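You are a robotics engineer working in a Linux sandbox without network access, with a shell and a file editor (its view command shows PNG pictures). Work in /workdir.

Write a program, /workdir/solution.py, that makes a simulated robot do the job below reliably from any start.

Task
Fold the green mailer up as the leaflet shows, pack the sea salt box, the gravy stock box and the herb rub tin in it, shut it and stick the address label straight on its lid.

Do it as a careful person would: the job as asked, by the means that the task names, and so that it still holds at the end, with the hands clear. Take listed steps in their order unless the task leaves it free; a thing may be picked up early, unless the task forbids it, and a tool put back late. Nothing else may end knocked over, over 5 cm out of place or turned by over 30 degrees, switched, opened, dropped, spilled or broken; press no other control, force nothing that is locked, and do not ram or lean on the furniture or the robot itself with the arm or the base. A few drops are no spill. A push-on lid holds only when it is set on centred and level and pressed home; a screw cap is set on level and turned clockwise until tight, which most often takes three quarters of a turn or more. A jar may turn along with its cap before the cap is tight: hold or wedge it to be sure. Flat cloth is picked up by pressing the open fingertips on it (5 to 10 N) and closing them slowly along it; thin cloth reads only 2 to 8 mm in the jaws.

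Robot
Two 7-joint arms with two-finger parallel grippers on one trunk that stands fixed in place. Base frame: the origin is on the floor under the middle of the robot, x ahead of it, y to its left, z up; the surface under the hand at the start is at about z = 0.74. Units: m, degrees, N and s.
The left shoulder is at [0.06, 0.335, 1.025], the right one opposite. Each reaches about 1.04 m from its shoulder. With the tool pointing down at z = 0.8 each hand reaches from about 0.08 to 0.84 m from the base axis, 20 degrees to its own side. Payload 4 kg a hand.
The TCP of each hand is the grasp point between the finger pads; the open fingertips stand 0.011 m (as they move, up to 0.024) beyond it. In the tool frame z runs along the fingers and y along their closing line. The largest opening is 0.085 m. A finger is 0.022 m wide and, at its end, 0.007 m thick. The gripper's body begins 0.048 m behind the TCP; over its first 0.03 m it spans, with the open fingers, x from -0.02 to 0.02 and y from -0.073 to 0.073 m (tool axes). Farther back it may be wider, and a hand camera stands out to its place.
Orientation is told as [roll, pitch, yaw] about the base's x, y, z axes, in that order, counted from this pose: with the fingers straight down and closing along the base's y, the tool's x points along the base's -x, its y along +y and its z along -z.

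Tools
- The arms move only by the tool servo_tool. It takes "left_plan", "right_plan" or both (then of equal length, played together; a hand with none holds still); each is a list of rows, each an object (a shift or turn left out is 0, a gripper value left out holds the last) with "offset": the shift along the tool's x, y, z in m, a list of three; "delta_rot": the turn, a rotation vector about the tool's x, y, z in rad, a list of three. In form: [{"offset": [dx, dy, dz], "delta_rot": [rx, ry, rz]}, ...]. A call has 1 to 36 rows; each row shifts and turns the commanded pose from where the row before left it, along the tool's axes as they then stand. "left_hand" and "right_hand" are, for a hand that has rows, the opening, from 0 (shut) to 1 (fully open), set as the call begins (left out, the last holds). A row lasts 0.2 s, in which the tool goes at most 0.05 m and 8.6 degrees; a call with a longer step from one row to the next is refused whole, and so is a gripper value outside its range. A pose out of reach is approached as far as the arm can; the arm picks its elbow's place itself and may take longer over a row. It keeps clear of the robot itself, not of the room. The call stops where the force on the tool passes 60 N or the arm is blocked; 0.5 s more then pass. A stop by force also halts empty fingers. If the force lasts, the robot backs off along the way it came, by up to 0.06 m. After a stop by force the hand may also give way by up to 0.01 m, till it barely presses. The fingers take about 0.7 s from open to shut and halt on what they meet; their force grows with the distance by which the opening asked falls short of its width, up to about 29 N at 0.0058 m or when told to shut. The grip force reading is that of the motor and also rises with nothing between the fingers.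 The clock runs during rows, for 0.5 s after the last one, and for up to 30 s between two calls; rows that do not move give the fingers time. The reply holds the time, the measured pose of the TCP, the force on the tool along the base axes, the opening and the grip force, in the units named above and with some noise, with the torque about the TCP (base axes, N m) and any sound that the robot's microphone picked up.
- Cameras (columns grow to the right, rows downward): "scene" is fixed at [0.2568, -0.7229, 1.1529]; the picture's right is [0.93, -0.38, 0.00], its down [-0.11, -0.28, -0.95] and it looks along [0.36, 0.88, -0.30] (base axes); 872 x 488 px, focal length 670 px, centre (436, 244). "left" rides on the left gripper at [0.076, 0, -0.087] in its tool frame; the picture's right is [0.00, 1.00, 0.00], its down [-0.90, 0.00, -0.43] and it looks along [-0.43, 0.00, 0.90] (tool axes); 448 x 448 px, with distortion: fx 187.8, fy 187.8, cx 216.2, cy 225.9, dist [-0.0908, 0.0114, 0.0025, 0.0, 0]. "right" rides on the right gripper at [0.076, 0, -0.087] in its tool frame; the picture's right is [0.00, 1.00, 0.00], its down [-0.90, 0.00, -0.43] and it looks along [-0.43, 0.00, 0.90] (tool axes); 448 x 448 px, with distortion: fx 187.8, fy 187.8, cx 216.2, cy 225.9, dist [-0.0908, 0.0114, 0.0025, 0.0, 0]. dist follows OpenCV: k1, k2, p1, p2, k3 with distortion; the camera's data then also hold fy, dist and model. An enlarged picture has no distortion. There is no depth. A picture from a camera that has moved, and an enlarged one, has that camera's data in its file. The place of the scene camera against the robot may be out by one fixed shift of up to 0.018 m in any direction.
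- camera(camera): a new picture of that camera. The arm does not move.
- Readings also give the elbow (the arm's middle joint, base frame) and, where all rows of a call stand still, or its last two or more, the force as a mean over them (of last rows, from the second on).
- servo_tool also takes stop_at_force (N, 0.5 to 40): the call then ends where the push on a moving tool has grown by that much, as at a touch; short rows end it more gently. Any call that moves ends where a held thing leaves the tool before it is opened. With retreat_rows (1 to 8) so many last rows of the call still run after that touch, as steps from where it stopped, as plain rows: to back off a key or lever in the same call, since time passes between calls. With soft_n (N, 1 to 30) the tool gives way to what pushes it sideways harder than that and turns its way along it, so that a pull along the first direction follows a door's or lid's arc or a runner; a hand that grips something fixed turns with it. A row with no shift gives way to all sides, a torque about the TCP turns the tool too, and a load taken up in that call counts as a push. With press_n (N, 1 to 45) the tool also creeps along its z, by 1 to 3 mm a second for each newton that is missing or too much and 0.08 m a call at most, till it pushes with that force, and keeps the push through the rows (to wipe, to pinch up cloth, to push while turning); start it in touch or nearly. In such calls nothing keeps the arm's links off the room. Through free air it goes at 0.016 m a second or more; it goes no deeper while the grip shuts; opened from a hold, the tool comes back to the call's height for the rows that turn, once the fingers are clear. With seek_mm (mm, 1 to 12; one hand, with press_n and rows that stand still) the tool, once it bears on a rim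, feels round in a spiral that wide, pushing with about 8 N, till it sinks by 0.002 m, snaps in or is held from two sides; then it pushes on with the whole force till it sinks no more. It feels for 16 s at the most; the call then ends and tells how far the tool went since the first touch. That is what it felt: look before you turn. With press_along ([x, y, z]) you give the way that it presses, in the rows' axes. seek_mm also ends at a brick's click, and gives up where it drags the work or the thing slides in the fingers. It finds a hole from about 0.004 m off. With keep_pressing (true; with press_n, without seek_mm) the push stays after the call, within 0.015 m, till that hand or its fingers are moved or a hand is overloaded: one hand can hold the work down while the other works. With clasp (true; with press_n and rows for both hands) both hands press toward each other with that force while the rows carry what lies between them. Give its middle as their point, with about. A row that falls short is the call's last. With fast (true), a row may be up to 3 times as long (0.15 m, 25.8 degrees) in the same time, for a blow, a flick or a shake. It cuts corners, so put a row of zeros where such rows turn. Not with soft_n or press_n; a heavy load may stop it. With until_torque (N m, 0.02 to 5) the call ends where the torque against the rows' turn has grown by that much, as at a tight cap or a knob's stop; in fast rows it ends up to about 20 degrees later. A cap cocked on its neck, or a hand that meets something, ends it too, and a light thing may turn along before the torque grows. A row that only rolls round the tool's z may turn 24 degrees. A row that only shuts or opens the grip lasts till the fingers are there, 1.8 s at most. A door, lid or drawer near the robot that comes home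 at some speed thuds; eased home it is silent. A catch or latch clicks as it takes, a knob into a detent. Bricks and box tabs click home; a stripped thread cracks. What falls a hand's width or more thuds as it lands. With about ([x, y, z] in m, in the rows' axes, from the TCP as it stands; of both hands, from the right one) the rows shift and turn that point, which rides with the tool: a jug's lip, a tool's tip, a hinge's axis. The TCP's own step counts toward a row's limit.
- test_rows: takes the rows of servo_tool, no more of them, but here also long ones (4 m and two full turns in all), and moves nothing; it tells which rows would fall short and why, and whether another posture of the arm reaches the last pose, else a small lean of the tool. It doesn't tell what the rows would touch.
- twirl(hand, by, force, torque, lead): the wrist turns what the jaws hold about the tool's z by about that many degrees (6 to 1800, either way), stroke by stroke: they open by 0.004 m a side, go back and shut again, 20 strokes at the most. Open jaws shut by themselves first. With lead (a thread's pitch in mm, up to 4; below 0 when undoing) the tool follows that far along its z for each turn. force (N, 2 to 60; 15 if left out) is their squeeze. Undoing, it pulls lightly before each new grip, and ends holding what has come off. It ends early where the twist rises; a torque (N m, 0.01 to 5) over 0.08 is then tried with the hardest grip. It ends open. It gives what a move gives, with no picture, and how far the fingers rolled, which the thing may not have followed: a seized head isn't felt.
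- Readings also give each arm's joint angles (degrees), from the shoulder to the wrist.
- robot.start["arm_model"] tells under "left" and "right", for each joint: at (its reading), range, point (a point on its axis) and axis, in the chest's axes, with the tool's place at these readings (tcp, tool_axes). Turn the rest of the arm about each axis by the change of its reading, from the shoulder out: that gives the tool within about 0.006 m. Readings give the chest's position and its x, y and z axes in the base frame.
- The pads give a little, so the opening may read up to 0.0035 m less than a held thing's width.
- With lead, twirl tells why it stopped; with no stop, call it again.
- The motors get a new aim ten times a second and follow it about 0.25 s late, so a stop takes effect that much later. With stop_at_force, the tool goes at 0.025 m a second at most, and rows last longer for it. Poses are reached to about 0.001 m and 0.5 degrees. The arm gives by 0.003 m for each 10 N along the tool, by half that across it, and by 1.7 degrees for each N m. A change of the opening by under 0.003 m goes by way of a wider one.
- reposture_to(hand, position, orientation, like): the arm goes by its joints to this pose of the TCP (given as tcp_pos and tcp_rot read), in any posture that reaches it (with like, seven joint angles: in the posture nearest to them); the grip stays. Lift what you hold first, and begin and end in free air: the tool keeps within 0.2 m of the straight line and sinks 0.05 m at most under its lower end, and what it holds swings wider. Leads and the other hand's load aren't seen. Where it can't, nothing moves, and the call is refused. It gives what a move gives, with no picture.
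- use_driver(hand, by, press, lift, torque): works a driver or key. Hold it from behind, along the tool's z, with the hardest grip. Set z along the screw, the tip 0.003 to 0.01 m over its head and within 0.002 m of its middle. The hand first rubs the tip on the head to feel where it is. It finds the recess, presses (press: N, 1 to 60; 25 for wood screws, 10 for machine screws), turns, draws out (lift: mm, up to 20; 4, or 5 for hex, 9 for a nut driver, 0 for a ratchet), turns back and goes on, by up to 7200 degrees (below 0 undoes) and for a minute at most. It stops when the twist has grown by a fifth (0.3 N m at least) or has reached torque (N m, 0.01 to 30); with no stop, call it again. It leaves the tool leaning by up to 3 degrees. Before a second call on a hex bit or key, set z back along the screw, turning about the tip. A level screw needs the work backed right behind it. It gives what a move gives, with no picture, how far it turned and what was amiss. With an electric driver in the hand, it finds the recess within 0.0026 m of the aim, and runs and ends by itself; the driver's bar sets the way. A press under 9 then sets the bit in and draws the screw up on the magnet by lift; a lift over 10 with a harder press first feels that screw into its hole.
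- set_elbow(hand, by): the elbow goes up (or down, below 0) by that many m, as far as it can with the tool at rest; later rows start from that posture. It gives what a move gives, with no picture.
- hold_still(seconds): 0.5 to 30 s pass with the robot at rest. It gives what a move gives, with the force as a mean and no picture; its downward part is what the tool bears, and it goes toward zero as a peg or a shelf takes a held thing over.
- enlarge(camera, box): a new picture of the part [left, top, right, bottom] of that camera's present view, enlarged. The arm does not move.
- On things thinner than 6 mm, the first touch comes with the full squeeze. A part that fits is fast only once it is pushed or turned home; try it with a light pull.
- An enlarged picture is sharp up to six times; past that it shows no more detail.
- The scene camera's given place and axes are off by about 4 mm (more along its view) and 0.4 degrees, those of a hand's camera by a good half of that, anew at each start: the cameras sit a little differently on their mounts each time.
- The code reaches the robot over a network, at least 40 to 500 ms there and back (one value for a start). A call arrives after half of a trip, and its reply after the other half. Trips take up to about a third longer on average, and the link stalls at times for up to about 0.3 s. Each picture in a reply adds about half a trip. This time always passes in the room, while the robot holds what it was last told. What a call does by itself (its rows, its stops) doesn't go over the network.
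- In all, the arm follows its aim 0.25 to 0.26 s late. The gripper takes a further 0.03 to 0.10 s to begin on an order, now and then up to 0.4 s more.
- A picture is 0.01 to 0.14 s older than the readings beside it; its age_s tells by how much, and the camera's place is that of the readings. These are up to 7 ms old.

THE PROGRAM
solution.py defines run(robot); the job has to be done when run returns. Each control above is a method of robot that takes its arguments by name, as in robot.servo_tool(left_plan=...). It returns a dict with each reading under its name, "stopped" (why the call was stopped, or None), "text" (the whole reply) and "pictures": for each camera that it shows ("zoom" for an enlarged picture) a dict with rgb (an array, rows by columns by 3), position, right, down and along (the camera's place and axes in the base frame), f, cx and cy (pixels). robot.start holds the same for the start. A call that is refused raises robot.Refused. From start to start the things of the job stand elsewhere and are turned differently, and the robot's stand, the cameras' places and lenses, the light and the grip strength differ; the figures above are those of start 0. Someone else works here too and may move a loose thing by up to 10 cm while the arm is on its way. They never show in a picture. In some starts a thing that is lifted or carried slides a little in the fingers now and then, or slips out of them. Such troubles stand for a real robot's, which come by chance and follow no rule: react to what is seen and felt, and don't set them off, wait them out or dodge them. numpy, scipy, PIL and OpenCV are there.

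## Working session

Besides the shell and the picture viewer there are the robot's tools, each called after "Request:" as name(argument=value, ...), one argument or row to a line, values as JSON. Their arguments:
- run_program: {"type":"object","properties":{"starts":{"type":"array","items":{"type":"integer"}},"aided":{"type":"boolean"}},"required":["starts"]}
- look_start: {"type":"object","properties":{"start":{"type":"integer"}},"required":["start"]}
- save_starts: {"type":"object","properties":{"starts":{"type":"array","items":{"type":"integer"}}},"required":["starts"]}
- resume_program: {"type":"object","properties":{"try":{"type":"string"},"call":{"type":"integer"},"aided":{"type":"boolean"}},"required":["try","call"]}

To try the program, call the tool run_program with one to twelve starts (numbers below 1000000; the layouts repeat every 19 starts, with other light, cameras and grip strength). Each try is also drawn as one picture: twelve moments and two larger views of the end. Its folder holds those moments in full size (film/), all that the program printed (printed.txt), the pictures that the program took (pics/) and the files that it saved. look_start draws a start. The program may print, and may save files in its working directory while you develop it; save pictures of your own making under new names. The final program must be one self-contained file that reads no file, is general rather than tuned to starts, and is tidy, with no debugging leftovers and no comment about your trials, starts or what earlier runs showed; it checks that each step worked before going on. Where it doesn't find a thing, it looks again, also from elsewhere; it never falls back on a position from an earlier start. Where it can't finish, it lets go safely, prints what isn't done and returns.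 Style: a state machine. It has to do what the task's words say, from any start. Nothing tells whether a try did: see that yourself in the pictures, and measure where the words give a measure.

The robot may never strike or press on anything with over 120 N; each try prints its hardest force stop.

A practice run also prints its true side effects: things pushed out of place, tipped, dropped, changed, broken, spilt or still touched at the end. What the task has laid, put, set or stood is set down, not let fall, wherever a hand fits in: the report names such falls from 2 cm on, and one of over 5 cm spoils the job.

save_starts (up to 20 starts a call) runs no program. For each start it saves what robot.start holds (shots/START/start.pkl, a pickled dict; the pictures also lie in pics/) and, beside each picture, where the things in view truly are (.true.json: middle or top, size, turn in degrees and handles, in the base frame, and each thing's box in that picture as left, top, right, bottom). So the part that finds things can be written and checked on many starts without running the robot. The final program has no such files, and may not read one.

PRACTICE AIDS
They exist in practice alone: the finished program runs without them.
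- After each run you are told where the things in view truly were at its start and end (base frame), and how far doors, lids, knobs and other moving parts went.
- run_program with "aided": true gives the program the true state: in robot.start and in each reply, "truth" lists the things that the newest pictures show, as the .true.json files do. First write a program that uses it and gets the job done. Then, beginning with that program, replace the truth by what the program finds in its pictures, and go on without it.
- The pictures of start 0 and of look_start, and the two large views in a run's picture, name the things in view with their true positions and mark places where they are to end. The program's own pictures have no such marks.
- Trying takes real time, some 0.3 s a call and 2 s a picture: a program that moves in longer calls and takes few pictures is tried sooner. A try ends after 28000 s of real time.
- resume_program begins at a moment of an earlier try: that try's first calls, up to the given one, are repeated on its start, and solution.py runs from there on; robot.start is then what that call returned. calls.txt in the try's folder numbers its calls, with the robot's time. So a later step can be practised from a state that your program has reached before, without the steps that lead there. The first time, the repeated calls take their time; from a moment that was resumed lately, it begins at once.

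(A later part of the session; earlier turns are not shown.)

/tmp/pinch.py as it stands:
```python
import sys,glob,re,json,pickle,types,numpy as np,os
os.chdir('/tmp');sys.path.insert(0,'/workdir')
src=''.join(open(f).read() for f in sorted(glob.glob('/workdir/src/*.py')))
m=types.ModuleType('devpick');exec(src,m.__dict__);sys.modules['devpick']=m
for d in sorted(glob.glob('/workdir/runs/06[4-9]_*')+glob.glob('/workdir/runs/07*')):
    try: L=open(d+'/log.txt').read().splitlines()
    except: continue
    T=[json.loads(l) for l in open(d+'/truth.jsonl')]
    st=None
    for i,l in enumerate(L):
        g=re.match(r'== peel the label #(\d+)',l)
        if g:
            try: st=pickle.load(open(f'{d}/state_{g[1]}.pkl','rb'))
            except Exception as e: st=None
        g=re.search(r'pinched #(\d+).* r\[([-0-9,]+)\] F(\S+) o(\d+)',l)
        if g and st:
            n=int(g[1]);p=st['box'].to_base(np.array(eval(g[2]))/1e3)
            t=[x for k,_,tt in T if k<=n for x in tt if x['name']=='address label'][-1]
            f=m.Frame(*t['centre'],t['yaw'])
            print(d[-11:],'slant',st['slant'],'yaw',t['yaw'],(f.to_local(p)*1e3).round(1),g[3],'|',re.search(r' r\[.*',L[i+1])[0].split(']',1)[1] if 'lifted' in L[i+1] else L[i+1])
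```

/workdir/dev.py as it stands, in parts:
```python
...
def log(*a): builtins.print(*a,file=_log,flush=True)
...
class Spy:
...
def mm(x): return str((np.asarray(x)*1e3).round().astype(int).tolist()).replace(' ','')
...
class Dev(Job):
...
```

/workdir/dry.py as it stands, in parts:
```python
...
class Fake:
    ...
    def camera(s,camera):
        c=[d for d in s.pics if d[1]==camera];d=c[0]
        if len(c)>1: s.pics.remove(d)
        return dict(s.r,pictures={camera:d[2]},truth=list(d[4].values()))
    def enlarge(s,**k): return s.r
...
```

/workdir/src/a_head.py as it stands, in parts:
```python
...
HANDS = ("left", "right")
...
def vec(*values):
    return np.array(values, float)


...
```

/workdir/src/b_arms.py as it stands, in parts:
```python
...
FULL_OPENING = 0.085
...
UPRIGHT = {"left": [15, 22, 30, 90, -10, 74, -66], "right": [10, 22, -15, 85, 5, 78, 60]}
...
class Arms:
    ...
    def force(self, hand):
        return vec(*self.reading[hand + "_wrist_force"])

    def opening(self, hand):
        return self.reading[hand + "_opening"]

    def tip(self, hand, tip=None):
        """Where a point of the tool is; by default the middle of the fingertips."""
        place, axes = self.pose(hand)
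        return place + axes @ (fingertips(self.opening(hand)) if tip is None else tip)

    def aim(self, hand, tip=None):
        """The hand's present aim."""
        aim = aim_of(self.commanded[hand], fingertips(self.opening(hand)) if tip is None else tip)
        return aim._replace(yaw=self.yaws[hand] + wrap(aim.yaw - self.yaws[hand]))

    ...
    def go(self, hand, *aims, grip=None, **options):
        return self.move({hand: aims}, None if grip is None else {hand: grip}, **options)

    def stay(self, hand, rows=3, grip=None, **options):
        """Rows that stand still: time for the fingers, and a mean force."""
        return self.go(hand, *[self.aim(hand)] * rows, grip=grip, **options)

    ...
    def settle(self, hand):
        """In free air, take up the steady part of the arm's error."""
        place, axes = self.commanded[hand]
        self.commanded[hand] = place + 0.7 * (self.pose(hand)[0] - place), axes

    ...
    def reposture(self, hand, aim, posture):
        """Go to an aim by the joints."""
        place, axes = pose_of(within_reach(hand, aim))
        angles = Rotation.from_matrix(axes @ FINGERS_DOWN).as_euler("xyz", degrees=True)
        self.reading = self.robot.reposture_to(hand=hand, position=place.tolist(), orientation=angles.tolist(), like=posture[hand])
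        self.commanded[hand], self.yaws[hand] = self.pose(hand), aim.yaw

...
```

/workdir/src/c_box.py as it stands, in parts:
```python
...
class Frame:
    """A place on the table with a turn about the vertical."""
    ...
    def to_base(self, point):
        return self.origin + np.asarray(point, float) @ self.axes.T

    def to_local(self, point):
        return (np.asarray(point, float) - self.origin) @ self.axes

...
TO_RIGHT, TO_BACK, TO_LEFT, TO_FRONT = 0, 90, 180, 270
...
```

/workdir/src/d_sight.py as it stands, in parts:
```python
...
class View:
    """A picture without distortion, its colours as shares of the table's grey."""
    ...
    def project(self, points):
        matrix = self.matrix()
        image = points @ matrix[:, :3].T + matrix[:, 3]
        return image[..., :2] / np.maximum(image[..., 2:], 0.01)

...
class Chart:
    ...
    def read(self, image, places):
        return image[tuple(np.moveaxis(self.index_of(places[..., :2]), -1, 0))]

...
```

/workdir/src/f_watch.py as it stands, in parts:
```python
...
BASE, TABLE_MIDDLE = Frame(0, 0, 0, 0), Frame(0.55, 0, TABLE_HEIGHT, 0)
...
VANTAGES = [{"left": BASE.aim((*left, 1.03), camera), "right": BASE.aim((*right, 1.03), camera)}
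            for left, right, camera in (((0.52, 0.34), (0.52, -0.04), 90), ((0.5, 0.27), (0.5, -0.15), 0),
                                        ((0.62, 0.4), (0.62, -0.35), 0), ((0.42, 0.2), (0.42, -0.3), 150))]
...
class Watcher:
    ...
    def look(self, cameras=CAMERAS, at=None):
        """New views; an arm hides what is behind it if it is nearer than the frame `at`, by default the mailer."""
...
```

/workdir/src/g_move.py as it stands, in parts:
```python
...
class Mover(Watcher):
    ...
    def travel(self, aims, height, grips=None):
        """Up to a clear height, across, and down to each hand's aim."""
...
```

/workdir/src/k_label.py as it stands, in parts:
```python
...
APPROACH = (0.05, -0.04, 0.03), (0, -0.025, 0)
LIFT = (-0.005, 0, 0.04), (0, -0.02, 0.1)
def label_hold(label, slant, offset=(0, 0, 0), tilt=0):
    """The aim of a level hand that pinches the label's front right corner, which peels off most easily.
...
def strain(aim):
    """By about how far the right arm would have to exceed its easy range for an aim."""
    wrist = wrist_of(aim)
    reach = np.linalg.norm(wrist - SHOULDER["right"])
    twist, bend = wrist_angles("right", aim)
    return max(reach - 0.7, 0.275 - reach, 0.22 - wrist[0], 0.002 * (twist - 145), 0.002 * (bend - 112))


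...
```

```bash
cd /workdir; python /tmp/pinch.py; cat build.py; cat last.sh
```

```text
/064_start1 slant 45 yaw -56.0 [ 28.  -35.5   0.9] [0,0,0] |    peeled #421 l[259,-10,208] F[0,0,0] o85 r[522,2,176] F[0,0,0] o0
064_start13 slant 80 yaw -67.0 [ 27.9 -37.9   0. ] [0,-1,3] | TROUBLE the label does not peel off
064_start13 slant 80 yaw -67.0 [ 29.3 -37.5   0. ] [-1,0,0] |    peeled #412 l[161,153,208] F[0,-1,-1] o85 r[415,134,177] F[0,-1,1] o0
/064_start5 slant 80 yaw -63.0 [ 26.7 -37.9   0.8] [0,1,1] |    peeled #454 l[197,7,209] F[0,0,0] o85 r[454,1,176] F[0,0,1] o0
/065_start0 slant 80 yaw -96.0 [ 27.8 -37.3   0.8] [0,0,3] |  F[0,1,0] o0
065_start11 slant 80 yaw -121.0 [ 26.1 -36.5   0. ] [2,-2,2] |  F[0,1,0] o0
065_start17 slant 65 yaw -80.0 [ 28.  -36.8   0.8] [1,0,-1] |  F[0,2,1] o0
065_start18 slant 85 yaw -98.0 [ 25.7 -35.5   0.9] [-2,1,1] |  F[-1,0,0] o0
/065_start2 slant 85 yaw -84.0 [ 26.7 -35.5   0.8] [-1,0,0] |  F[1,1,0] o0
/065_start4 slant 80 yaw -104.0 [ 24.7 -37.6   0.1] [0,-1,-1] |  F[0,0,-1] o1
/065_start8 slant 40 yaw -54.0 [ 29.  -35.1   0.9] [0,1,1] |  F[1,0,0] o0
/065_start9 slant 80 yaw -102.0 [ 26.5 -35.6   1. ] [-1,0,1] |  F[0,0,0] o1
067_start19 slant 80 yaw -96.0 [ 28.4 -38.1   1. ] [-1,1,0] |  F[0,-1,0] o0
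067_start20 slant 40 yaw -56.0 [ 30.1 -36.2   0.7] [-1,1,0] |  F[-1,1,2] o0
067_start22 slant 80 yaw -96.0 [ 27.3 -35.6   0.9] [0,0,1] |  F[1,-1,0] o0
067_start25 slant 70 yaw -88.0 [ 27.9 -36.4   0. ] [-1,0,1] |  F[1,0,0] o0
067_start27 slant 40 yaw -54.0 [ 30.4 -36.3   0.9] [0,1,0] |  F[0,0,-1] o0
067_start29 slant 55 yaw -67.0 [ 27.8 -37.   -0. ] [0,0,2] |  F[0,-1,0] o0
067_start31 slant 80 yaw -95.0 [ 27.3 -38.9   1. ] [0,1,0] |  F[0,0,0] o0
067_start33 slant 80 yaw -85.0 [ 27.2 -37.8   1. ] [-1,0,0] |  F[0,0,-1] o0
067_start34 slant 80 yaw -107.0 [ 26.6 -36.3   0.7] [1,1,0] |  F[0,-1,1] o0
067_start35 slant 85 yaw -123.0 [ 27.7 -36.8   1.1] [0,0,0] |  F[0,0,0] o0
067_start36 slant 55 yaw -80.0 [ 29.  -36.7   1. ] [-1,0,0] |  F[1,0,1] o0
068_start21 slant 80 yaw -84.0 [ 27.8 -37.4   0.9] [0,-1,0] |  F[0,0,1] o0
068_start23 slant 80 yaw -104.0 [ 26.9 -37.    1. ] [0,0,0] |  F[1,0,-1] o0
068_start28 slant 80 yaw -102.0 [ 26.8 -35.5  -0.1] [0,1,2] |  F[1,3,-12] o4
068_start28 slant 80 yaw -102.0 [ 26.6 -35.9  -0.1] [0,-1,1] |  F[-1,1,0] o0
068_start30 slant 80 yaw -121.0 [ 25.4 -36.4   0.1] [1,0,0] |  F[1,0,1] o0
068_start32 slant 70 yaw -67.0 [ 28.  -36.3   0. ] [1,0,3] |  F[1,0,-1] o0
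068_start37 slant 85 yaw -98.0 [ 26.9 -36.1   1. ] [-1,0,0] |  F[-1,-1,0] o0
068_start45 slant 65 yaw -71.0 [ 28.1 -35.4   0.9] [1,0,3] |  F[0,1,0] o0
068_start46 slant 40 yaw -54.0 [ 28.4 -34.8   0.9] [1,1,0] |  F[0,2,2] o0
068_start58 slant 40 yaw -56.0 [ 28.1 -37.2   1. ] [0,1,0] |  F[-3,-2,-9] o4
068_start58 slant 40 yaw -56.0 [ 29.8 -37.1   0. ] [0,0,0] |  F[-1,-3,-9] o4
068_start58 slant 40 yaw -56.0 [ 28.4 -36.9   0. ] [-1,0,0] |  F[1,0,0] o1
068_start64 slant 65 yaw -71.0 [ 27.7 -36.6   1.8] [1,0,0] |  F[-1,0,0] o0
069_start41 slant 80 yaw -96.0 [ 25.8 -36.7   0.8] [0,0,0] |  F[-1,0,0] o1
069_start43 slant 65 yaw -63.0 [ 26.7 -38.2   0.9] [-1,0,0] |  F[-3,1,-11] o2
069_start43 slant 65 yaw -62.0 [ 26.4 -38.   -0.1] [-1,0,0] |  F[-2,5,-14] o3
069_start43 slant 65 yaw -63.0 [ 26.8 -39.3   0.9] [-1,0,0] |  F[-1,0,0] o0
069_start48 slant 55 yaw -67.0 [ 28.7 -36.9   0.1] [0,0,0] |  F[0,0,0] o0
069_start50 slant 80 yaw -95.0 [ 27.2 -37.6   0.9] [-1,0,0] |  F[0,0,-1] o0
069_start52 slant 80 yaw -85.0 [ 26.8 -37.3   0.8] [0,0,0] |  F[0,-1,0] o0
069_start54 slant 85 yaw -123.0 [ 25.3 -36.    0. ] [1,0,0] |  F[0,0,0] o0
069_start65 slant 40 yaw -54.0 [ 30.8 -37.   -0.2] [-1,-1,2] |  F[-3,-2,-10] o3
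069_start65 slant 40 yaw -54.0 [ 30.8 -37.4  -0.2] [1,2,0] |  F[2,3,-10] o2
069_start65 slant 40 yaw -54.0 [ 31.1 -38.3   0.8] [0,0,0] |    >> 489 stopped in row 8 (right hand): the held thing left the tool; the commanded pose is now the measured one
069_start77 slant 40 yaw -56.0 [ 30.  -36.9   1. ] [-2,0,1] |  F[-1,3,-13] o2
069_start77 slant 40 yaw -56.0 [ 29.9 -37.2   1. ] [0,-1,0] |  F[1,1,-1] o0
069_start84 slant 40 yaw -54.0 [ 31.1 -36.2  -0.1] [2,0,2] |  F[-1,0,-1] o1
069_start96 slant 40 yaw -56.0 [ 29.5 -36.5   0. ] [-1,0,2] |  F[0,0,0] o0
#!/usr/bin/env python3
import sys,glob,re
s=''.join(open(f).read() for f in sorted(glob.glob('/workdir/src/*.py')))
if sys.argv[1]!='final': s+=open('/workdir/dev.py').read()+open('/workdir/'+(sys.argv[2] if len(sys.argv)>2 else 'exp.py')).read()
else: s=''.join(l for l in s.splitlines(True) if not re.match(r'\s*(state, doubt, share = )?self\.(note|snap|seen|checked|planned|entering|failed|hanging|final)\(',l))
compile(s,'s','exec');open('/workdir/solution.py','w').write(s.rstrip()+'\n')
#!/bin/bash
# usage: last.sh cols scale [n] [pattern] -> prints log, montage m0.png of pictures of last run
d=$(ls -d runs/* | tail -1); echo $d; grep -v '^pose' $d/log.txt | cut -c1-330; rm -f m0.png
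f=$(ls $d/pics/*.png | grep -v '/000_' | grep -E "${4:-zoom}" | tail -${3:-100})
[ -n "$f" ] && python3 mont.py m0.png ${1:-2} ${2:-1} $f
date +%T
```

```bash
cd /workdir; cat > exp_peel.py <<'E'
def run(robot):
    j=Dev(Spy(robot));a=j.arms;sp=j.robot
    for hand in HANDS: a.reposture(hand, VANTAGES[0][hand], UPRIGHT)
    j.look()
    t=sp.T['address label'];j.label=fr=j.box=Frame(t['centre'][0],t['centre'][1],.8155,t['yaw'])
    peeling = {slant: max(strain(label_hold(fr, slant, offset)) for offset in ((0, 0, 0), *APPROACH, *LIFT)) for slant in range(40, 86, 5)}
    j.slant=min([s for s in peeling if peeling[s] <= max(0, min(peeling.values()))][-3:],key=lambda s:abs(s-80))
    at=lambda o=(0,0,0): label_hold(fr,j.slant,o)
    def lab(tag,pic=False):
        o=f"{tag} #{sp.n} tip{(fr.to_local(a.tip('right'))*1e3).round(1)} F{(a.force('right')@fr.axes).round(1)} M{(vec(*a.reading['right_ft_torque'])@fr.axes).round(2)} o{a.opening('right')*1e3:.1f} g{a.reading['right_finger_force']}"
        if pic:
            c=sp.camera(camera='left')['pictures']['left'];t=sp.T['address label']
            o+=f" {mm(fr.to_local(t['centre']))} {t['tilt']} {mm(vec(*t['foot_top_z'])-.815)}"
            v=View('left',c,np.zeros(6));x,y=v.project(fr.to_base((.02,-.035,0)))-30
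            sp.enlarge(camera='left',box=[int(x-40),int(y-40),int(x+40),int(y+40)])
        log(o)
    log('slant',j.slant)
    try:
        watching = fr.aim((-.085,-.075,.03),TO_FRONT+20,(-45,-10))
        j.travel({"left": BASE.aim(fr.origin + (-0.04, 0.2, 0.12), 90, (0, 30)), "right": fr.aim((0, -0.06, 0.08), j.slant)}, 0.2, dict.fromkeys(HANDS, FULL_OPENING))
        a.go("right", at((0.06, -0.06, 0.06)), *map(at, APPROACH), grip=0.016)
        a.settle("right");a.go("right", at(), step=0.015)
        for attempt in range(4):
            lab('open')
            a.stay("right", 4, grip=0.0);lab('pinched',True)
            ok=True
            for w in (1.5,3,4.5,6,8,10):
                a.go('right',*[at((0,0,w/1000))]*3);lab(f' up {w}')
            ok=a.force('right')[2]>-4
            lab('end',True)
            log('OK' if ok else 'FAIL')
            if ok: break
            a.go('right',at(),step=.003);lab('down')
            a.stay('right',4,grip=.012)
    except Trouble as e: log('TROUBLE',e)
E
./build.py dev exp_peel.py
```

```text
(no output)
```

Request:
run_program(
  starts=[77,58,65,43,115,103],
  aided=true,
)

```text
start 77: the program ran to its end; ended at 29 s after 20 calls; force stops 0; side effects: kit label is still touched; picture: runs/070_start77/film.png
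truly, at the start (base frame, m): green mailer middle [0.569, 0.026, 0.741], turned -122.0 degrees; sea salt box middle [0.58, 0.273, 0.749], turned 98.0 degrees; green mailer inside top [0.573, 0.024, 0.743], turned -122.0 degrees; gravy stock box middle [0.56, 0.386, 0.748], turned 72.0 degrees; herb rub tin middle [0.879, 0.314, 0.749], turned 19.0 degrees; address label middle [0.599, -0.37, 0.815], turned -56.0 degrees; green mailer right outer wall middle [0.498, -0.089, 0.741], turned to -0.0 degrees (shut 90.0, open 0.0); green mailer right wall top middle [0.477, -0.123, 0.741], turned to 0.0 degrees (shut 90.0, open 0.0); green mailer right front ear middle [0.425, -0.028, 0.741], turned to -0.0 degrees (shut 90.0, open 0.0); green mailer right inner wall middle [0.456, -0.156, 0.741], turned to 0.0 degrees (shut 90.0, open 0.0); green mailer right back ear middle [0.585, -0.127, 0.741], turned to 0.0 degrees (shut 90.0, open 0.0); green mailer left front ear middle [0.553, 0.178, 0.741], turned to -0.0 degrees (shut 90.0, open 0.0); green mailer front wall middle [0.488, 0.076, 0.741], turned to 0.0 degrees (shut 90.0, open 0.0); green mailer left inner wall middle [0.682, 0.207, 0.741], turned to 0.0 degrees (shut 90.0, open 0.0); green mailer back wall middle [0.65, -0.025, 0.741], turned to -0.0 degrees (shut 90.0, open 0.0); green mailer left wall top middle [0.661, 0.174, 0.741], turned to 0.0 degrees (shut 90.0, open 0.0)
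truly, at the end (base frame, m): green mailer middle [0.569, 0.026, 0.741], turned -122.0 degrees; gravy stock box middle [0.56, 0.386, 0.748], turned 72.0 degrees; address label middle [0.597, -0.369, 0.822], turned -55.0 degrees; label feeder middle [0.629, -0.349, 0.777], turned -56.0 degrees; green mailer right back ear middle [0.585, -0.127, 0.741], turned to 0.0 degrees (shut 90.0, open 0.0); green mailer right wall top middle [0.477, -0.123, 0.741], turned to 0.0 degrees (shut 90.0, open 0.0); green mailer right outer wall middle [0.498, -0.089, 0.741], turned to -0.0 degrees (shut 90.0, open 0.0); green mailer right inner wall middle [0.456, -0.156, 0.741], turned to 0.0 degrees (shut 90.0, open 0.0); green mailer right lid wing middle [0.67, -0.171, 0.741], turned to 0.0 degrees (shut 90.0, open 0.0); green mailer back wall middle [0.65, -0.025, 0.741], turned to -0.0 degrees (shut 90.0, open 0.0); green mailer right front ear middle [0.425, -0.028, 0.741], turned to -0.0 degrees (shut 90.0, open 0.0); green mailer lid middle [0.73, -0.074, 0.741], turned to -0.0 degrees (shut 90.0, open 0.0); green mailer tuck flap middle [0.807, -0.122, 0.741], turned to -0.0 degrees (shut 90.0, open 0.0)
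truly, parts that move: green mailer right outer wall turns from 90 (shut) to 0 (open) degrees: -0 at the start, -0 to -0 on the way, -0 at the end; green mailer right wall top turns from 90 (shut) to 0 (open) degrees: 0 at the start, 0 to 0 on the way, 0 at the end; green mailer right front ear turns from 90 (shut) to 0 (open) degrees: -0 at the start, -0 to -0 on the way, -0 at the end; green mailer right inner wall turns from 90 (shut) to 0 (open) degrees: 0 at the start, 0 to 0 on the way, 0 at the end; green mailer right back ear turns from 90 (shut) to 0 (open) degrees: 0 at the start, 0 to 0 on the way, 0 at the end; green mailer left front ear turns from 90 (shut) to 0 (open) degrees: -0 at the start, -0 to -0 on the way, -0 at the end; green mailer front wall turns from 90 (shut) to 0 (open) degrees: 0 at the start, 0 to 0 on the way, 0 at the end; green mailer left inner wall turns from 90 (shut) to 0 (open) degrees: 0 at the start, 0 to 0 on the way, 0 at the end

start 58: the program ran to its end; ended at 45 s after 20 calls; force stops 0; side effects: kit label is still touched; picture: runs/070_start58/film.png
truly, at the start (base frame, m): green mailer middle [0.569, 0.026, 0.741], turned -122.0 degrees; sea salt box middle [0.58, 0.273, 0.749], turned 98.0 degrees; green mailer inside top [0.573, 0.024, 0.743], turned -122.0 degrees; gravy stock box middle [0.56, 0.386, 0.748], turned 72.0 degrees; herb rub tin middle [0.879, 0.314, 0.749], turned 19.0 degrees; address label middle [0.599, -0.37, 0.815], turned -56.0 degrees; green mailer right wall top middle [0.477, -0.123, 0.741], turned to 0.0 degrees (shut 90.0, open 0.0); green mailer right inner wall middle [0.456, -0.156, 0.741], turned to 0.0 degrees (shut 90.0, open 0.0); green mailer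 right back ear middle [0.585, -0.127, 0.741], turned to 0.0 degrees (shut 90.0, open 0.0); green mailer right outer wall middle [0.498, -0.089, 0.741], turned to -0.0 degrees (shut 90.0, open 0.0); green mailer right lid wing middle [0.67, -0.171, 0.741], turned to 0.0 degrees (shut 90.0, open 0.0); green mailer right front ear middle [0.425, -0.028, 0.741], turned to -0.0 degrees (shut 90.0, open 0.0); label feeder middle [0.629, -0.349, 0.777], turned -56.0 degrees; green mailer back wall middle [0.65, -0.025, 0.741], turned to -0.0 degrees (shut 90.0, open 0.0); green mailer left front ear middle [0.553, 0.178, 0.741], turned to -0.0 degrees (shut 90.0, open 0.0); green mailer lid middle [0.73, -0.074, 0.741], turned to -0.0 degrees (shut 90.0, open 0.0)
truly, at the end (base frame, m): green mailer middle [0.569, 0.026, 0.741], turned -122.0 degrees; sea salt box middle [0.58, 0.273, 0.749], turned 98.0 degrees; green mailer inside top [0.573, 0.024, 0.743], turned -122.0 degrees; gravy stock box middle [0.56, 0.386, 0.748], turned 72.0 degrees; herb rub tin middle [0.879, 0.314, 0.749], turned 19.0 degrees; address label middle [0.599, -0.372, 0.821], turned -55.0 degrees; label feeder middle [0.629, -0.349, 0.777], turned -56.0 degrees; green mailer right back ear middle [0.585, -0.127, 0.741], turned to 0.0 degrees (shut 90.0, open 0.0); green mailer right wall top middle [0.477, -0.123, 0.741], turned to 0.0 degrees (shut 90.0, open 0.0); green mailer right outer wall middle [0.498, -0.089, 0.741], turned to -0.0 degrees (shut 90.0, open 0.0); green mailer right inner wall middle [0.456, -0.156, 0.741], turned to 0.0 degrees (shut 90.0, open 0.0); green mailer right lid wing middle [0.67, -0.171, 0.741], turned to 0.0 degrees (shut 90.0, open 0.0); green mailer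 back wall middle [0.65, -0.025, 0.741], turned to -0.0 degrees (shut 90.0, open 0.0); green mailer right front ear middle [0.425, -0.028, 0.741], turned to -0.0 degrees (shut 90.0, open 0.0); green mailer lid middle [0.73, -0.074, 0.741], turned to -0.0 degrees (shut 90.0, open 0.0); green mailer front wall middle [0.488, 0.076, 0.741], turned to 0.0 degrees (shut 90.0, open 0.0)
truly, parts that move: green mailer right wall top turns from 90 (shut) to 0 (open) degrees: 0 at the start, 0 to 0 on the way, 0 at the end; green mailer right inner wall turns from 90 (shut) to 0 (open) degrees: 0 at the start, 0 to 0 on the way, 0 at the end; green mailer right back ear turns from 90 (shut) to 0 (open) degrees: 0 at the start, 0 to 0 on the way, 0 at the end; green mailer right outer wall turns from 90 (shut) to 0 (open) degrees: -0 at the start, -0 to -0 on the way, -0 at the end; green mailer right lid wing turns from 90 (shut) to 0 (open) degrees: 0 at the start, 0 to 0 on the way, 0 at the end; green mailer right front ear turns from 90 (shut) to 0 (open) degrees: -0 at the start, -0 to -0 on the way, -0 at the end; green mailer back wall turns from 90 (shut) to 0 (open) degrees: -0 at the start, -0 to -0 on the way, -0 at the end; green mailer left front ear turns from 90 (shut) to 0 (open) degrees: -0 at the start, -0 to -0 on the way, -0 at the end

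start 65: the program ran to its end; ended at 29 s after 20 calls; force stops 0; side effects: kit label is still touched; picture: runs/070_start65/film.png
truly, at the start (base frame, m): green mailer middle [0.543, 0.122, 0.741], turned -84.0 degrees; sea salt box middle [0.47, 0.452, 0.749], turned -162.0 degrees; green mailer inside top [0.547, 0.122, 0.743], turned -84.0 degrees; gravy stock box middle [0.641, 0.392, 0.748], turned 119.0 degrees; herb rub tin middle [0.747, 0.399, 0.749], turned 120.0 degrees; address label middle [0.745, -0.177, 0.815], turned -54.0 degrees; green mailer left inner wall middle [0.522, 0.335, 0.741], turned to 0.0 degrees (shut 90.0, open 0.0); green mailer right front ear middle [0.461, -0.008, 0.741], turned to -0.0 degrees (shut 90.0, open 0.0); green mailer front wall middle [0.448, 0.113, 0.741], turned to 0.0 degrees (shut 90.0, open 0.0); green mailer left wall top middle [0.526, 0.296, 0.741], turned to 0.0 degrees (shut 90.0, open 0.0); green mailer right outer wall middle [0.556, -0.012, 0.741], turned to -0.0 degrees (shut 90.0, open 0.0); green mailer right wall top middle [0.56, -0.052, 0.741], turned to 0.0 degrees (shut 90.0, open 0.0); green mailer left outer wall middle [0.53, 0.256, 0.741], turned to -0.0 degrees (shut 90.0, open 0.0); green mailer right inner wall middle [0.563, -0.091, 0.741], turned to 0.0 degrees (shut 90.0, open 0.0); green mailer left front ear middle [0.437, 0.234, 0.741], turned to -0.0 degrees (shut 90.0, open 0.0); green mailer left back ear middle [0.625, 0.252, 0.741], turned to 0.0 degrees (shut 90.0, open 0.0)
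truly, at the end (base frame, m): green mailer middle [0.543, 0.122, 0.741], turned -84.0 degrees; sea salt box middle [0.47, 0.452, 0.749], turned -162.0 degrees; green mailer inside top [0.547, 0.122, 0.743], turned -84.0 degrees; gravy stock box middle [0.641, 0.392, 0.748], turned 119.0 degrees; herb rub tin middle [0.747, 0.399, 0.749], turned 120.0 degrees; address label middle [0.744, -0.176, 0.822], turned -53.0 degrees; label feeder middle [0.775, -0.155, 0.777], turned -54.0 degrees; green mailer right lid wing middle [0.742, 0.026, 0.741], turned to 0.0 degrees (shut 90.0, open 0.0); green mailer right back ear middle [0.648, 0.01, 0.741], turned to 0.0 degrees (shut 90.0, open 0.0); green mailer right inner wall middle [0.563, -0.091, 0.741], turned to 0.0 degrees (shut 90.0, open 0.0); green mailer lid middle [0.731, 0.14, 0.741], turned to -0.0 degrees (shut 90.0, open 0.0); green mailer back wall middle [0.638, 0.131, 0.741], turned to -0.0 degrees (shut 90.0, open 0.0); green mailer right outer wall middle [0.556, -0.012, 0.741], turned to -0.0 degrees (shut 90.0, open 0.0); green mailer right wall top middle [0.56, -0.052, 0.741], turned to 0.0 degrees (shut 90.0, open 0.0); green mailer tuck flap middle [0.821, 0.149, 0.741], turned to -0.0 degrees (shut 90.0, open 0.0); green mailer left lid wing middle [0.72, 0.254, 0.741], turned to 0.0 degrees (shut 90.0, open 0.0)
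truly, parts that move: green mailer left inner wall turns from 90 (shut) to 0 (open) degrees: 0 at the start, 0 to 0 on the way, 0 at the end; green mailer right front ear turns from 90 (shut) to 0 (open) degrees: -0 at the start, -0 to -0 on the way, -0 at the end; green mailer front wall turns from 90 (shut) to 0 (open) degrees: 0 at the start, 0 to 0 on the way, 0 at the end; green mailer left wall top turns from 90 (shut) to 0 (open) degrees: 0 at the start, 0 to 0 on the way, 0 at the end; green mailer right outer wall turns from 90 (shut) to 0 (open) degrees: -0 at the start, -0 to -0 on the way, -0 at the end; green mailer right wall top turns from 90 (shut) to 0 (open) degrees: 0 at the start, 0 to 0 on the way, 0 at the end; green mailer left outer wall turns from 90 (shut) to 0 (open) degrees: -0 at the start, -0 to -0 on the way, -0 at the end; green mailer right inner wall turns from 90 (shut) to 0 (open) degrees: 0 at the start, 0 to 0 on the way, 0 at the end

start 43: the program ran to its end; ended at 27 s after 20 calls; force stops 0; side effects: kit label is still touched; picture: runs/070_start43/film.png
truly, at the start (base frame, m): green mailer middle [0.585, 0.111, 0.741], turned 117.0 degrees; sea salt box middle [0.405, 0.52, 0.749], turned 82.0 degrees; green mailer inside top [0.581, 0.11, 0.743], turned 117.0 degrees; gravy stock box middle [0.425, 0.409, 0.748], turned 94.0 degrees; herb rub tin middle [0.538, 0.444, 0.749], turned 37.0 degrees; address label middle [0.494, -0.283, 0.815], turned -63.0 degrees; green mailer right inner wall middle [0.487, 0.302, 0.741], turned to 0.0 degrees (shut 90.0, open 0.0); green mailer tuck flap middle [0.336, -0.016, 0.741], turned to -0.0 degrees (shut 90.0, open 0.0); green mailer lid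 middle [0.416, 0.025, 0.741], turned to -0.0 degrees (shut 90.0, open 0.0); green mailer right wall top middle [0.505, 0.267, 0.741], turned to 0.0 degrees (shut 90.0, open 0.0); green mailer left lid wing middle [0.468, -0.077, 0.741], turned to 0.0 degrees (shut 90.0, open 0.0); green mailer right front ear middle [0.613, 0.262, 0.741], turned to -0.0 degrees (shut 90.0, open 0.0); green mailer right outer wall middle [0.523, 0.232, 0.741], turned to -0.0 degrees (shut 90.0, open 0.0); green mailer right lid wing middle [0.364, 0.127, 0.741], turned to 0.0 degrees (shut 90.0, open 0.0); green mailer back wall middle [0.5, 0.068, 0.741], turned to -0.0 degrees (shut 90.0, open 0.0); green mailer left back ear middle [0.556, -0.04, 0.741], turned to 0.0 degrees (shut 90.0, open 0.0)
truly, at the end (base frame, m): green mailer middle [0.585, 0.111, 0.741], turned 117.0 degrees; sea salt box middle [0.405, 0.52, 0.749], turned 82.0 degrees; green mailer inside top [0.581, 0.11, 0.743], turned 117.0 degrees; gravy stock box middle [0.425, 0.409, 0.748], turned 94.0 degrees; herb rub tin middle [0.538, 0.444, 0.749], turned 37.0 degrees; address label middle [0.495, -0.284, 0.821], turned -62.0 degrees; label feeder middle [0.527, -0.266, 0.777], turned -63.0 degrees; green mailer left lid wing middle [0.468, -0.077, 0.741], turned to 0.0 degrees (shut 90.0, open 0.0); green mailer lid middle [0.416, 0.025, 0.741], turned to -0.0 degrees (shut 90.0, open 0.0); green mailer left back ear middle [0.556, -0.04, 0.741], turned to 0.0 degrees (shut 90.0, open 0.0); green mailer tuck flap middle [0.336, -0.016, 0.741], turned to -0.0 degrees (shut 90.0, open 0.0); green mailer back wall middle [0.5, 0.068, 0.741], turned to -0.0 degrees (shut 90.0, open 0.0); green mailer left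 outer wall middle [0.646, -0.009, 0.741], turned to -0.0 degrees (shut 90.0, open 0.0); green mailer left wall top middle [0.665, -0.044, 0.741], turned to 0.0 degrees (shut 90.0, open 0.0); green mailer right lid wing middle [0.364, 0.127, 0.741], turned to 0.0 degrees (shut 90.0, open 0.0); green mailer left inner wall middle [0.682, -0.079, 0.741], turned to 0.0 degrees (shut 90.0, open 0.0)
truly, parts that move: green mailer right inner wall turns from 90 (shut) to 0 (open) degrees: 0 at the start, 0 to 0 on the way, 0 at the end; green mailer tuck flap turns from 90 (shut) to 0 (open) degrees: -0 at the start, -0 to -0 on the way, -0 at the end; green mailer lid turns from 90 (shut) to 0 (open) degrees: -0 at the start, -0 to -0 on the way, -0 at the end; green mailer right wall top turns from 90 (shut) to 0 (open) degrees: 0 at the start, 0 to 0 on the way, 0 at the end; green mailer left lid wing turns from 90 (shut) to 0 (open) degrees: 0 at the start, 0 to 0 on the way, 0 at the end; green mailer right front ear turns from 90 (shut) to 0 (open) degrees: -0 at the start, -0 to -0 on the way, -0 at the end; green mailer right outer wall turns from 90 (shut) to 0 (open) degrees: -0 at the start, -0 to -0 on the way, -0 at the end; green mailer right lid wing turns from 90 (shut) to 0 (open) degrees: 0 at the start, 0 to 0 on the way, 0 at the end

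start 115: the program ran to its end; ended at 36 s after 20 calls; force stops 0; side effects: kit label is still touched; picture: runs/070_start115/film.png
truly, at the start (base frame, m): green mailer middle [0.569, 0.026, 0.741], turned -122.0 degrees; sea salt box middle [0.58, 0.273, 0.749], turned 98.0 degrees; green mailer inside top [0.573, 0.024, 0.743], turned -122.0 degrees; gravy stock box middle [0.56, 0.386, 0.748], turned 72.0 degrees; herb rub tin middle [0.879, 0.314, 0.749], turned 19.0 degrees; address label middle [0.599, -0.37, 0.815], turned -56.0 degrees; green mailer right wall top middle [0.477, -0.123, 0.741], turned to 0.0 degrees (shut 90.0, open 0.0); green mailer right inner wall middle [0.456, -0.156, 0.741], turned to 0.0 degrees (shut 90.0, open 0.0); green mailer right outer wall middle [0.498, -0.089, 0.741], turned to -0.0 degrees (shut 90.0, open 0.0); green mailer right front ear middle [0.425, -0.028, 0.741], turned to -0.0 degrees (shut 90.0, open 0.0); green mailer right back ear middle [0.585, -0.127, 0.741], turned to 0.0 degrees (shut 90.0, open 0.0); green mailer left front ear middle [0.553, 0.178, 0.741], turned to -0.0 degrees (shut 90.0, open 0.0); green mailer front wall middle [0.488, 0.076, 0.741], turned to 0.0 degrees (shut 90.0, open 0.0); green mailer back wall middle [0.65, -0.025, 0.741], turned to -0.0 degrees (shut 90.0, open 0.0); green mailer right lid wing middle [0.67, -0.171, 0.741], turned to 0.0 degrees (shut 90.0, open 0.0); green mailer left wall top middle [0.661, 0.174, 0.741], turned to 0.0 degrees (shut 90.0, open 0.0)
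truly, at the end (base frame, m): green mailer middle [0.569, 0.026, 0.741], turned -122.0 degrees; sea salt box middle [0.58, 0.273, 0.749], turned 98.0 degrees; green mailer inside top [0.573, 0.024, 0.743], turned -122.0 degrees; gravy stock box middle [0.56, 0.386, 0.748], turned 72.0 degrees; herb rub tin middle [0.879, 0.314, 0.749], turned 19.0 degrees; address label middle [0.601, -0.373, 0.822], turned -55.0 degrees; label feeder middle [0.629, -0.349, 0.777], turned -56.0 degrees; green mailer right back ear middle [0.585, -0.127, 0.741], turned to 0.0 degrees (shut 90.0, open 0.0); green mailer right wall top middle [0.477, -0.123, 0.741], turned to 0.0 degrees (shut 90.0, open 0.0); green mailer right outer wall middle [0.498, -0.089, 0.741], turned to -0.0 degrees (shut 90.0, open 0.0); green mailer right inner wall middle [0.456, -0.156, 0.741], turned to 0.0 degrees (shut 90.0, open 0.0); green mailer right lid wing middle [0.67, -0.171, 0.741], turned to 0.0 degrees (shut 90.0, open 0.0); green mailer back wall middle [0.65, -0.025, 0.741], turned to -0.0 degrees (shut 90.0, open 0.0); green mailer right front ear middle [0.425, -0.028, 0.741], turned to -0.0 degrees (shut 90.0, open 0.0); green mailer lid middle [0.73, -0.074, 0.741], turned to -0.0 degrees (shut 90.0, open 0.0); green mailer front wall middle [0.488, 0.076, 0.741], turned to 0.0 degrees (shut 90.0, open 0.0)
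truly, parts that move: green mailer right wall top turns from 90 (shut) to 0 (open) degrees: 0 at the start, 0 to 0 on the way, 0 at the end; green mailer right inner wall turns from 90 (shut) to 0 (open) degrees: 0 at the start, 0 to 0 on the way, 0 at the end; green mailer right outer wall turns from 90 (shut) to 0 (open) degrees: -0 at the start, -0 to -0 on the way, -0 at the end; green mailer right front ear turns from 90 (shut) to 0 (open) degrees: -0 at the start, -0 to -0 on the way, -0 at the end; green mailer right back ear turns from 90 (shut) to 0 (open) degrees: 0 at the start, 0 to 0 on the way, 0 at the end; green mailer left front ear turns from 90 (shut) to 0 (open) degrees: -0 at the start, -0 to -0 on the way, -0 at the end; green mailer front wall turns from 90 (shut) to 0 (open) degrees: 0 at the start, 0 to 0 on the way, 0 at the end; green mailer back wall turns from 90 (shut) to 0 (open) degrees: -0 at the start, -0 to -0 on the way, -0 at the end

start 103: the program ran to its end; ended at 29 s after 20 calls; force stops 0; side effects: kit label is still touched; picture: runs/070_start103/film.png
truly, at the start (base frame, m): green mailer middle [0.543, 0.122, 0.741], turned -84.0 degrees; sea salt box middle [0.47, 0.452, 0.749], turned -162.0 degrees; green mailer inside top [0.547, 0.122, 0.743], turned -84.0 degrees; gravy stock box middle [0.641, 0.392, 0.748], turned 119.0 degrees; herb rub tin middle [0.748, 0.399, 0.749], turned 120.0 degrees; address label middle [0.745, -0.177, 0.815], turned -54.0 degrees; green mailer left inner wall middle [0.522, 0.335, 0.741], turned to 0.0 degrees (shut 90.0, open 0.0); green mailer left wall top middle [0.526, 0.296, 0.741], turned to 0.0 degrees (shut 90.0, open 0.0); green mailer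 left outer wall middle [0.53, 0.256, 0.741], turned to -0.0 degrees (shut 90.0, open 0.0); green mailer left front ear middle [0.437, 0.234, 0.741], turned to -0.0 degrees (shut 90.0, open 0.0); green mailer left back ear middle [0.625, 0.252, 0.741], turned to 0.0 degrees (shut 90.0, open 0.0); green mailer right front ear middle [0.461, -0.008, 0.741], turned to -0.0 degrees (shut 90.0, open 0.0); green mailer front wall middle [0.448, 0.113, 0.741], turned to 0.0 degrees (shut 90.0, open 0.0); green mailer left lid wing middle [0.72, 0.254, 0.741], turned to 0.0 degrees (shut 90.0, open 0.0); green mailer right outer wall middle [0.556, -0.013, 0.741], turned to -0.0 degrees (shut 90.0, open 0.0); green mailer right wall top middle [0.56, -0.052, 0.741], turned to 0.0 degrees (shut 90.0, open 0.0)
truly, at the end (base frame, m): green mailer middle [0.543, 0.122, 0.741], turned -84.0 degrees; sea salt box middle [0.47, 0.452, 0.749], turned -162.0 degrees; green mailer inside top [0.547, 0.122, 0.743], turned -84.0 degrees; gravy stock box middle [0.641, 0.392, 0.748], turned 119.0 degrees; herb rub tin middle [0.748, 0.399, 0.749], turned 120.0 degrees; address label middle [0.744, -0.178, 0.821], turned -53.0 degrees; label feeder middle [0.775, -0.155, 0.777], turned -54.0 degrees; green mailer right lid wing middle [0.742, 0.026, 0.741], turned to 0.0 degrees (shut 90.0, open 0.0); green mailer right back ear middle [0.648, 0.01, 0.741], turned to 0.0 degrees (shut 90.0, open 0.0); green mailer right inner wall middle [0.563, -0.091, 0.741], turned to 0.0 degrees (shut 90.0, open 0.0); green mailer lid middle [0.731, 0.14, 0.741], turned to -0.0 degrees (shut 90.0, open 0.0); green mailer back wall middle [0.638, 0.131, 0.741], turned to -0.0 degrees (shut 90.0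, open 0.0); green mailer right outer wall middle [0.556, -0.013, 0.741], turned to -0.0 degrees (shut 90.0, open 0.0); green mailer right wall top middle [0.56, -0.052, 0.741], turned to 0.0 degrees (shut 90.0, open 0.0); green mailer tuck flap middle [0.821, 0.149, 0.741], turned to -0.0 degrees (shut 90.0, open 0.0); green mailer left lid wing middle [0.72, 0.254, 0.741], turned to 0.0 degrees (shut 90.0, open 0.0)
truly, parts that move: green mailer left inner wall turns from 90 (shut) to 0 (open) degrees: 0 at the start, 0 to 0 on the way, 0 at the end; green mailer left wall top turns from 90 (shut) to 0 (open) degrees: 0 at the start, 0 to 0 on the way, 0 at the end; green mailer left outer wall turns from 90 (shut) to 0 (open) degrees: -0 at the start, -0 to -0 on the way, -0 at the end; green mailer left front ear turns from 90 (shut) to 0 (open) degrees: -0 at the start, -0 to -0 on the way, -0 at the end; green mailer left back ear turns from 90 (shut) to 0 (open) degrees: 0 at the start, 0 to 0 on the way, 0 at the end; green mailer right front ear turns from 90 (shut) to 0 (open) degrees: -0 at the start, -0 to -0 on the way, -0 at the end; green mailer front wall turns from 90 (shut) to 0 (open) degrees: 0 at the start, 0 to 0 on the way, 0 at the end; green mailer left lid wing turns from 90 (shut) to 0 (open) degrees: 0 at the start, 0 to 0 on the way, 0 at the end
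```

```bash
cd /workdir; for r in 77 65 103; do echo == $r; cat runs/070_start$r/log.txt; done; grep -h 'OK\|FAIL' runs/070_*/log.txt
```

```text
== 77
slant 40
open #9 tip[ 28.9 -36.7   0.1] F[ 1.1 -0.1 -0.4] M[-0.02  0.02  0.01] o15.9 g0.0
pinched #10 tip[ 30.2 -36.3   0. ] F[0.3 2.6 0.5] M[-0.02  0.   -0.04] o0.5 g25.2 [0,0,-1] 0 [-1,1]
 up 1.5 #13 tip[ 30.2 -36.3   0.2] F[ 2.2  3.4 -1.3] M[-0.07 -0.06  0.08] o0.5 g25.3
 up 3 #14 tip[ 30.4 -36.3   0.6] F[ 1.8 -0.  -4.9] M[-0.17 -0.11  0.11] o0.5 g25.7
 up 4.5 #15 tip[ 30.  -36.4   4.6] F[ 2.   1.  -0.5] M[ 0.04  0.02 -0.07] o0.5 g25.5
 up 6 #16 tip[ 29.3 -37.    4.8] F[ 0.5  0.2 -0.2] M[-0.03 -0.01  0.01] o0.5 g25.1
 up 8 #17 tip[ 29.3 -37.2   6.8] F[-0.3 -0.2 -0.8] M[-0.01 -0.    0.02] o0.5 g25.5
 up 10 #18 tip[ 29.3 -37.2   8.8] F[0.3 0.5 0.1] M[ 0.04  0.01 -0.03] o0.5 g25.5
end #18 tip[ 29.3 -37.2   8.8] F[0.3 0.5 0.1] M[ 0.04  0.01 -0.03] o0.5 g25.5 [-2,-1,5] 8 [0,12]
OK
== 65
slant 40
open #9 tip[ 27.5 -36.6   0.8] F[-0.1 -0.9  0.1] M[0.01 0.04 0.01] o15.6 g0.0
pinched #10 tip[ 29.1 -36.4   0.4] F[ 2.3  0.2 -0.3] M[-0.07 -0.07  0.09] o0.4 g17.8 [0,0,-1] 0 [-1,1]
 up 1.5 #13 tip[ 29.6 -36.3   0.9] F[ 4.4  4.1 -1.5] M[-0.14 -0.08  0.01] o0.7 g17.4
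 up 3 #14 tip[ 29.1 -36.5   1.4] F[ 3.7  1.5 -3.2] M[-0.25 -0.15 -0.04] o0.7 g17.2
 up 4.5 #15 tip[ 29.1 -36.5   1.4] F[ 3.6  4.3 -4.3] M[-0.27 -0.21 -0.13] o0.7 g18.1
 up 6 #16 tip[ 27.  -36.4   7.8] F[-0.8  0.4  0.1] M[-0.   -0.04 -0.01] o0.5 g18.0
 up 8 #17 tip[ 27.9 -36.    9.5] F[ 0.1 -0.6  0.4] M[0.01 0.01 0.  ] o0.5 g17.7
 up 10 #18 tip[ 27.6 -36.   11.2] F[ 1.  -0.1 -0.3] M[-0.03 -0.   -0.01] o0.5 g17.5
end #18 tip[ 27.6 -36.   11.2] F[ 1.  -0.1 -0.3] M[-0.03 -0.   -0.01] o0.5 g17.5 [-1,0,6] 9 [0,15]
OK
== 103
slant 40
open #9 tip[ 29.  -36.2  -0.5] F[-0.8  0.4  0.2] M[0.02 0.01 0.03] o15.8 g0.2
pinched #10 tip[ 28.7 -36.3   0.1] F[0.7 1.5 0.4] M[0.   0.02 0.1 ] o0.6 g17.7 [0,0,-1] 0 [-1,1]
 up 1.5 #13 tip[ 29.  -36.2   0.4] F[ 1.   0.3 -2.1] M[-0.11 -0.06  0.22] o0.6 g18.4
 up 3 #14 tip[ 29.2 -36.    1.2] F[ 1.1  2.5 -4.3] M[-0.2  -0.14 -0.02] o0.7 g18.8
 up 4.5 #15 tip[ 28.6 -36.2   5.2] F[ 0.2  0.8 -0.6] M[ 0.   -0.01  0.04] o0.4 g18.0
 up 6 #16 tip[ 28.5 -36.2   6.1] F[-0.4  3.2  0. ] M[ 0.01  0.02 -0.03] o0.4 g18.1
 up 8 #17 tip[ 29.9 -36.8   8.2] F[-0.8 -0.2  0. ] M[-0.    0.01 -0.01] o0.4 g18.7
 up 10 #18 tip[ 28.5 -37.2  10. ] F[ 0.7 -0.1  0.1] M[0.02 0.03 0.  ] o0.4 g18.9
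end #18 tip[ 28.5 -37.2  10. ] F[ 0.7 -0.1  0.1] M[0.02 0.03 0.  ] o0.4 g18.9 [0,-1,6] 8 [0,13]
OK
OK
OK
OK
OK
OK
OK
```

```bash
cd /workdir; python - <<'E'
s=open('exp_peel.py').read()
s=s.replace("""            a.stay("right", 4, grip=0.0);lab('pinched',True)
            ok=True
            for w in (1.5,3,4.5,6,8,10):
                a.go('right',*[at((0,0,w/1000))]*3);lab(f' up {w}')
""","""            a.stay("right", 4, grip=0.0);lab('pinched')
            if attempt:
              for w in (1.5,3,4.5,6,8,10):
                a.go('right',*[at((0,0,w/1000))]*3);lab(f' up {w}')
            else:
              a.go("right", *[at((0, 0, 0.01))] * 3, step=0.002);lab('fast')
              if a.force('right')[2]<-4: a.stay('right',10);lab('waited')
""")
open('exp_peel.py','w').write(s)
E
./build.py dev exp_peel.py
```

```text
(no output)
```

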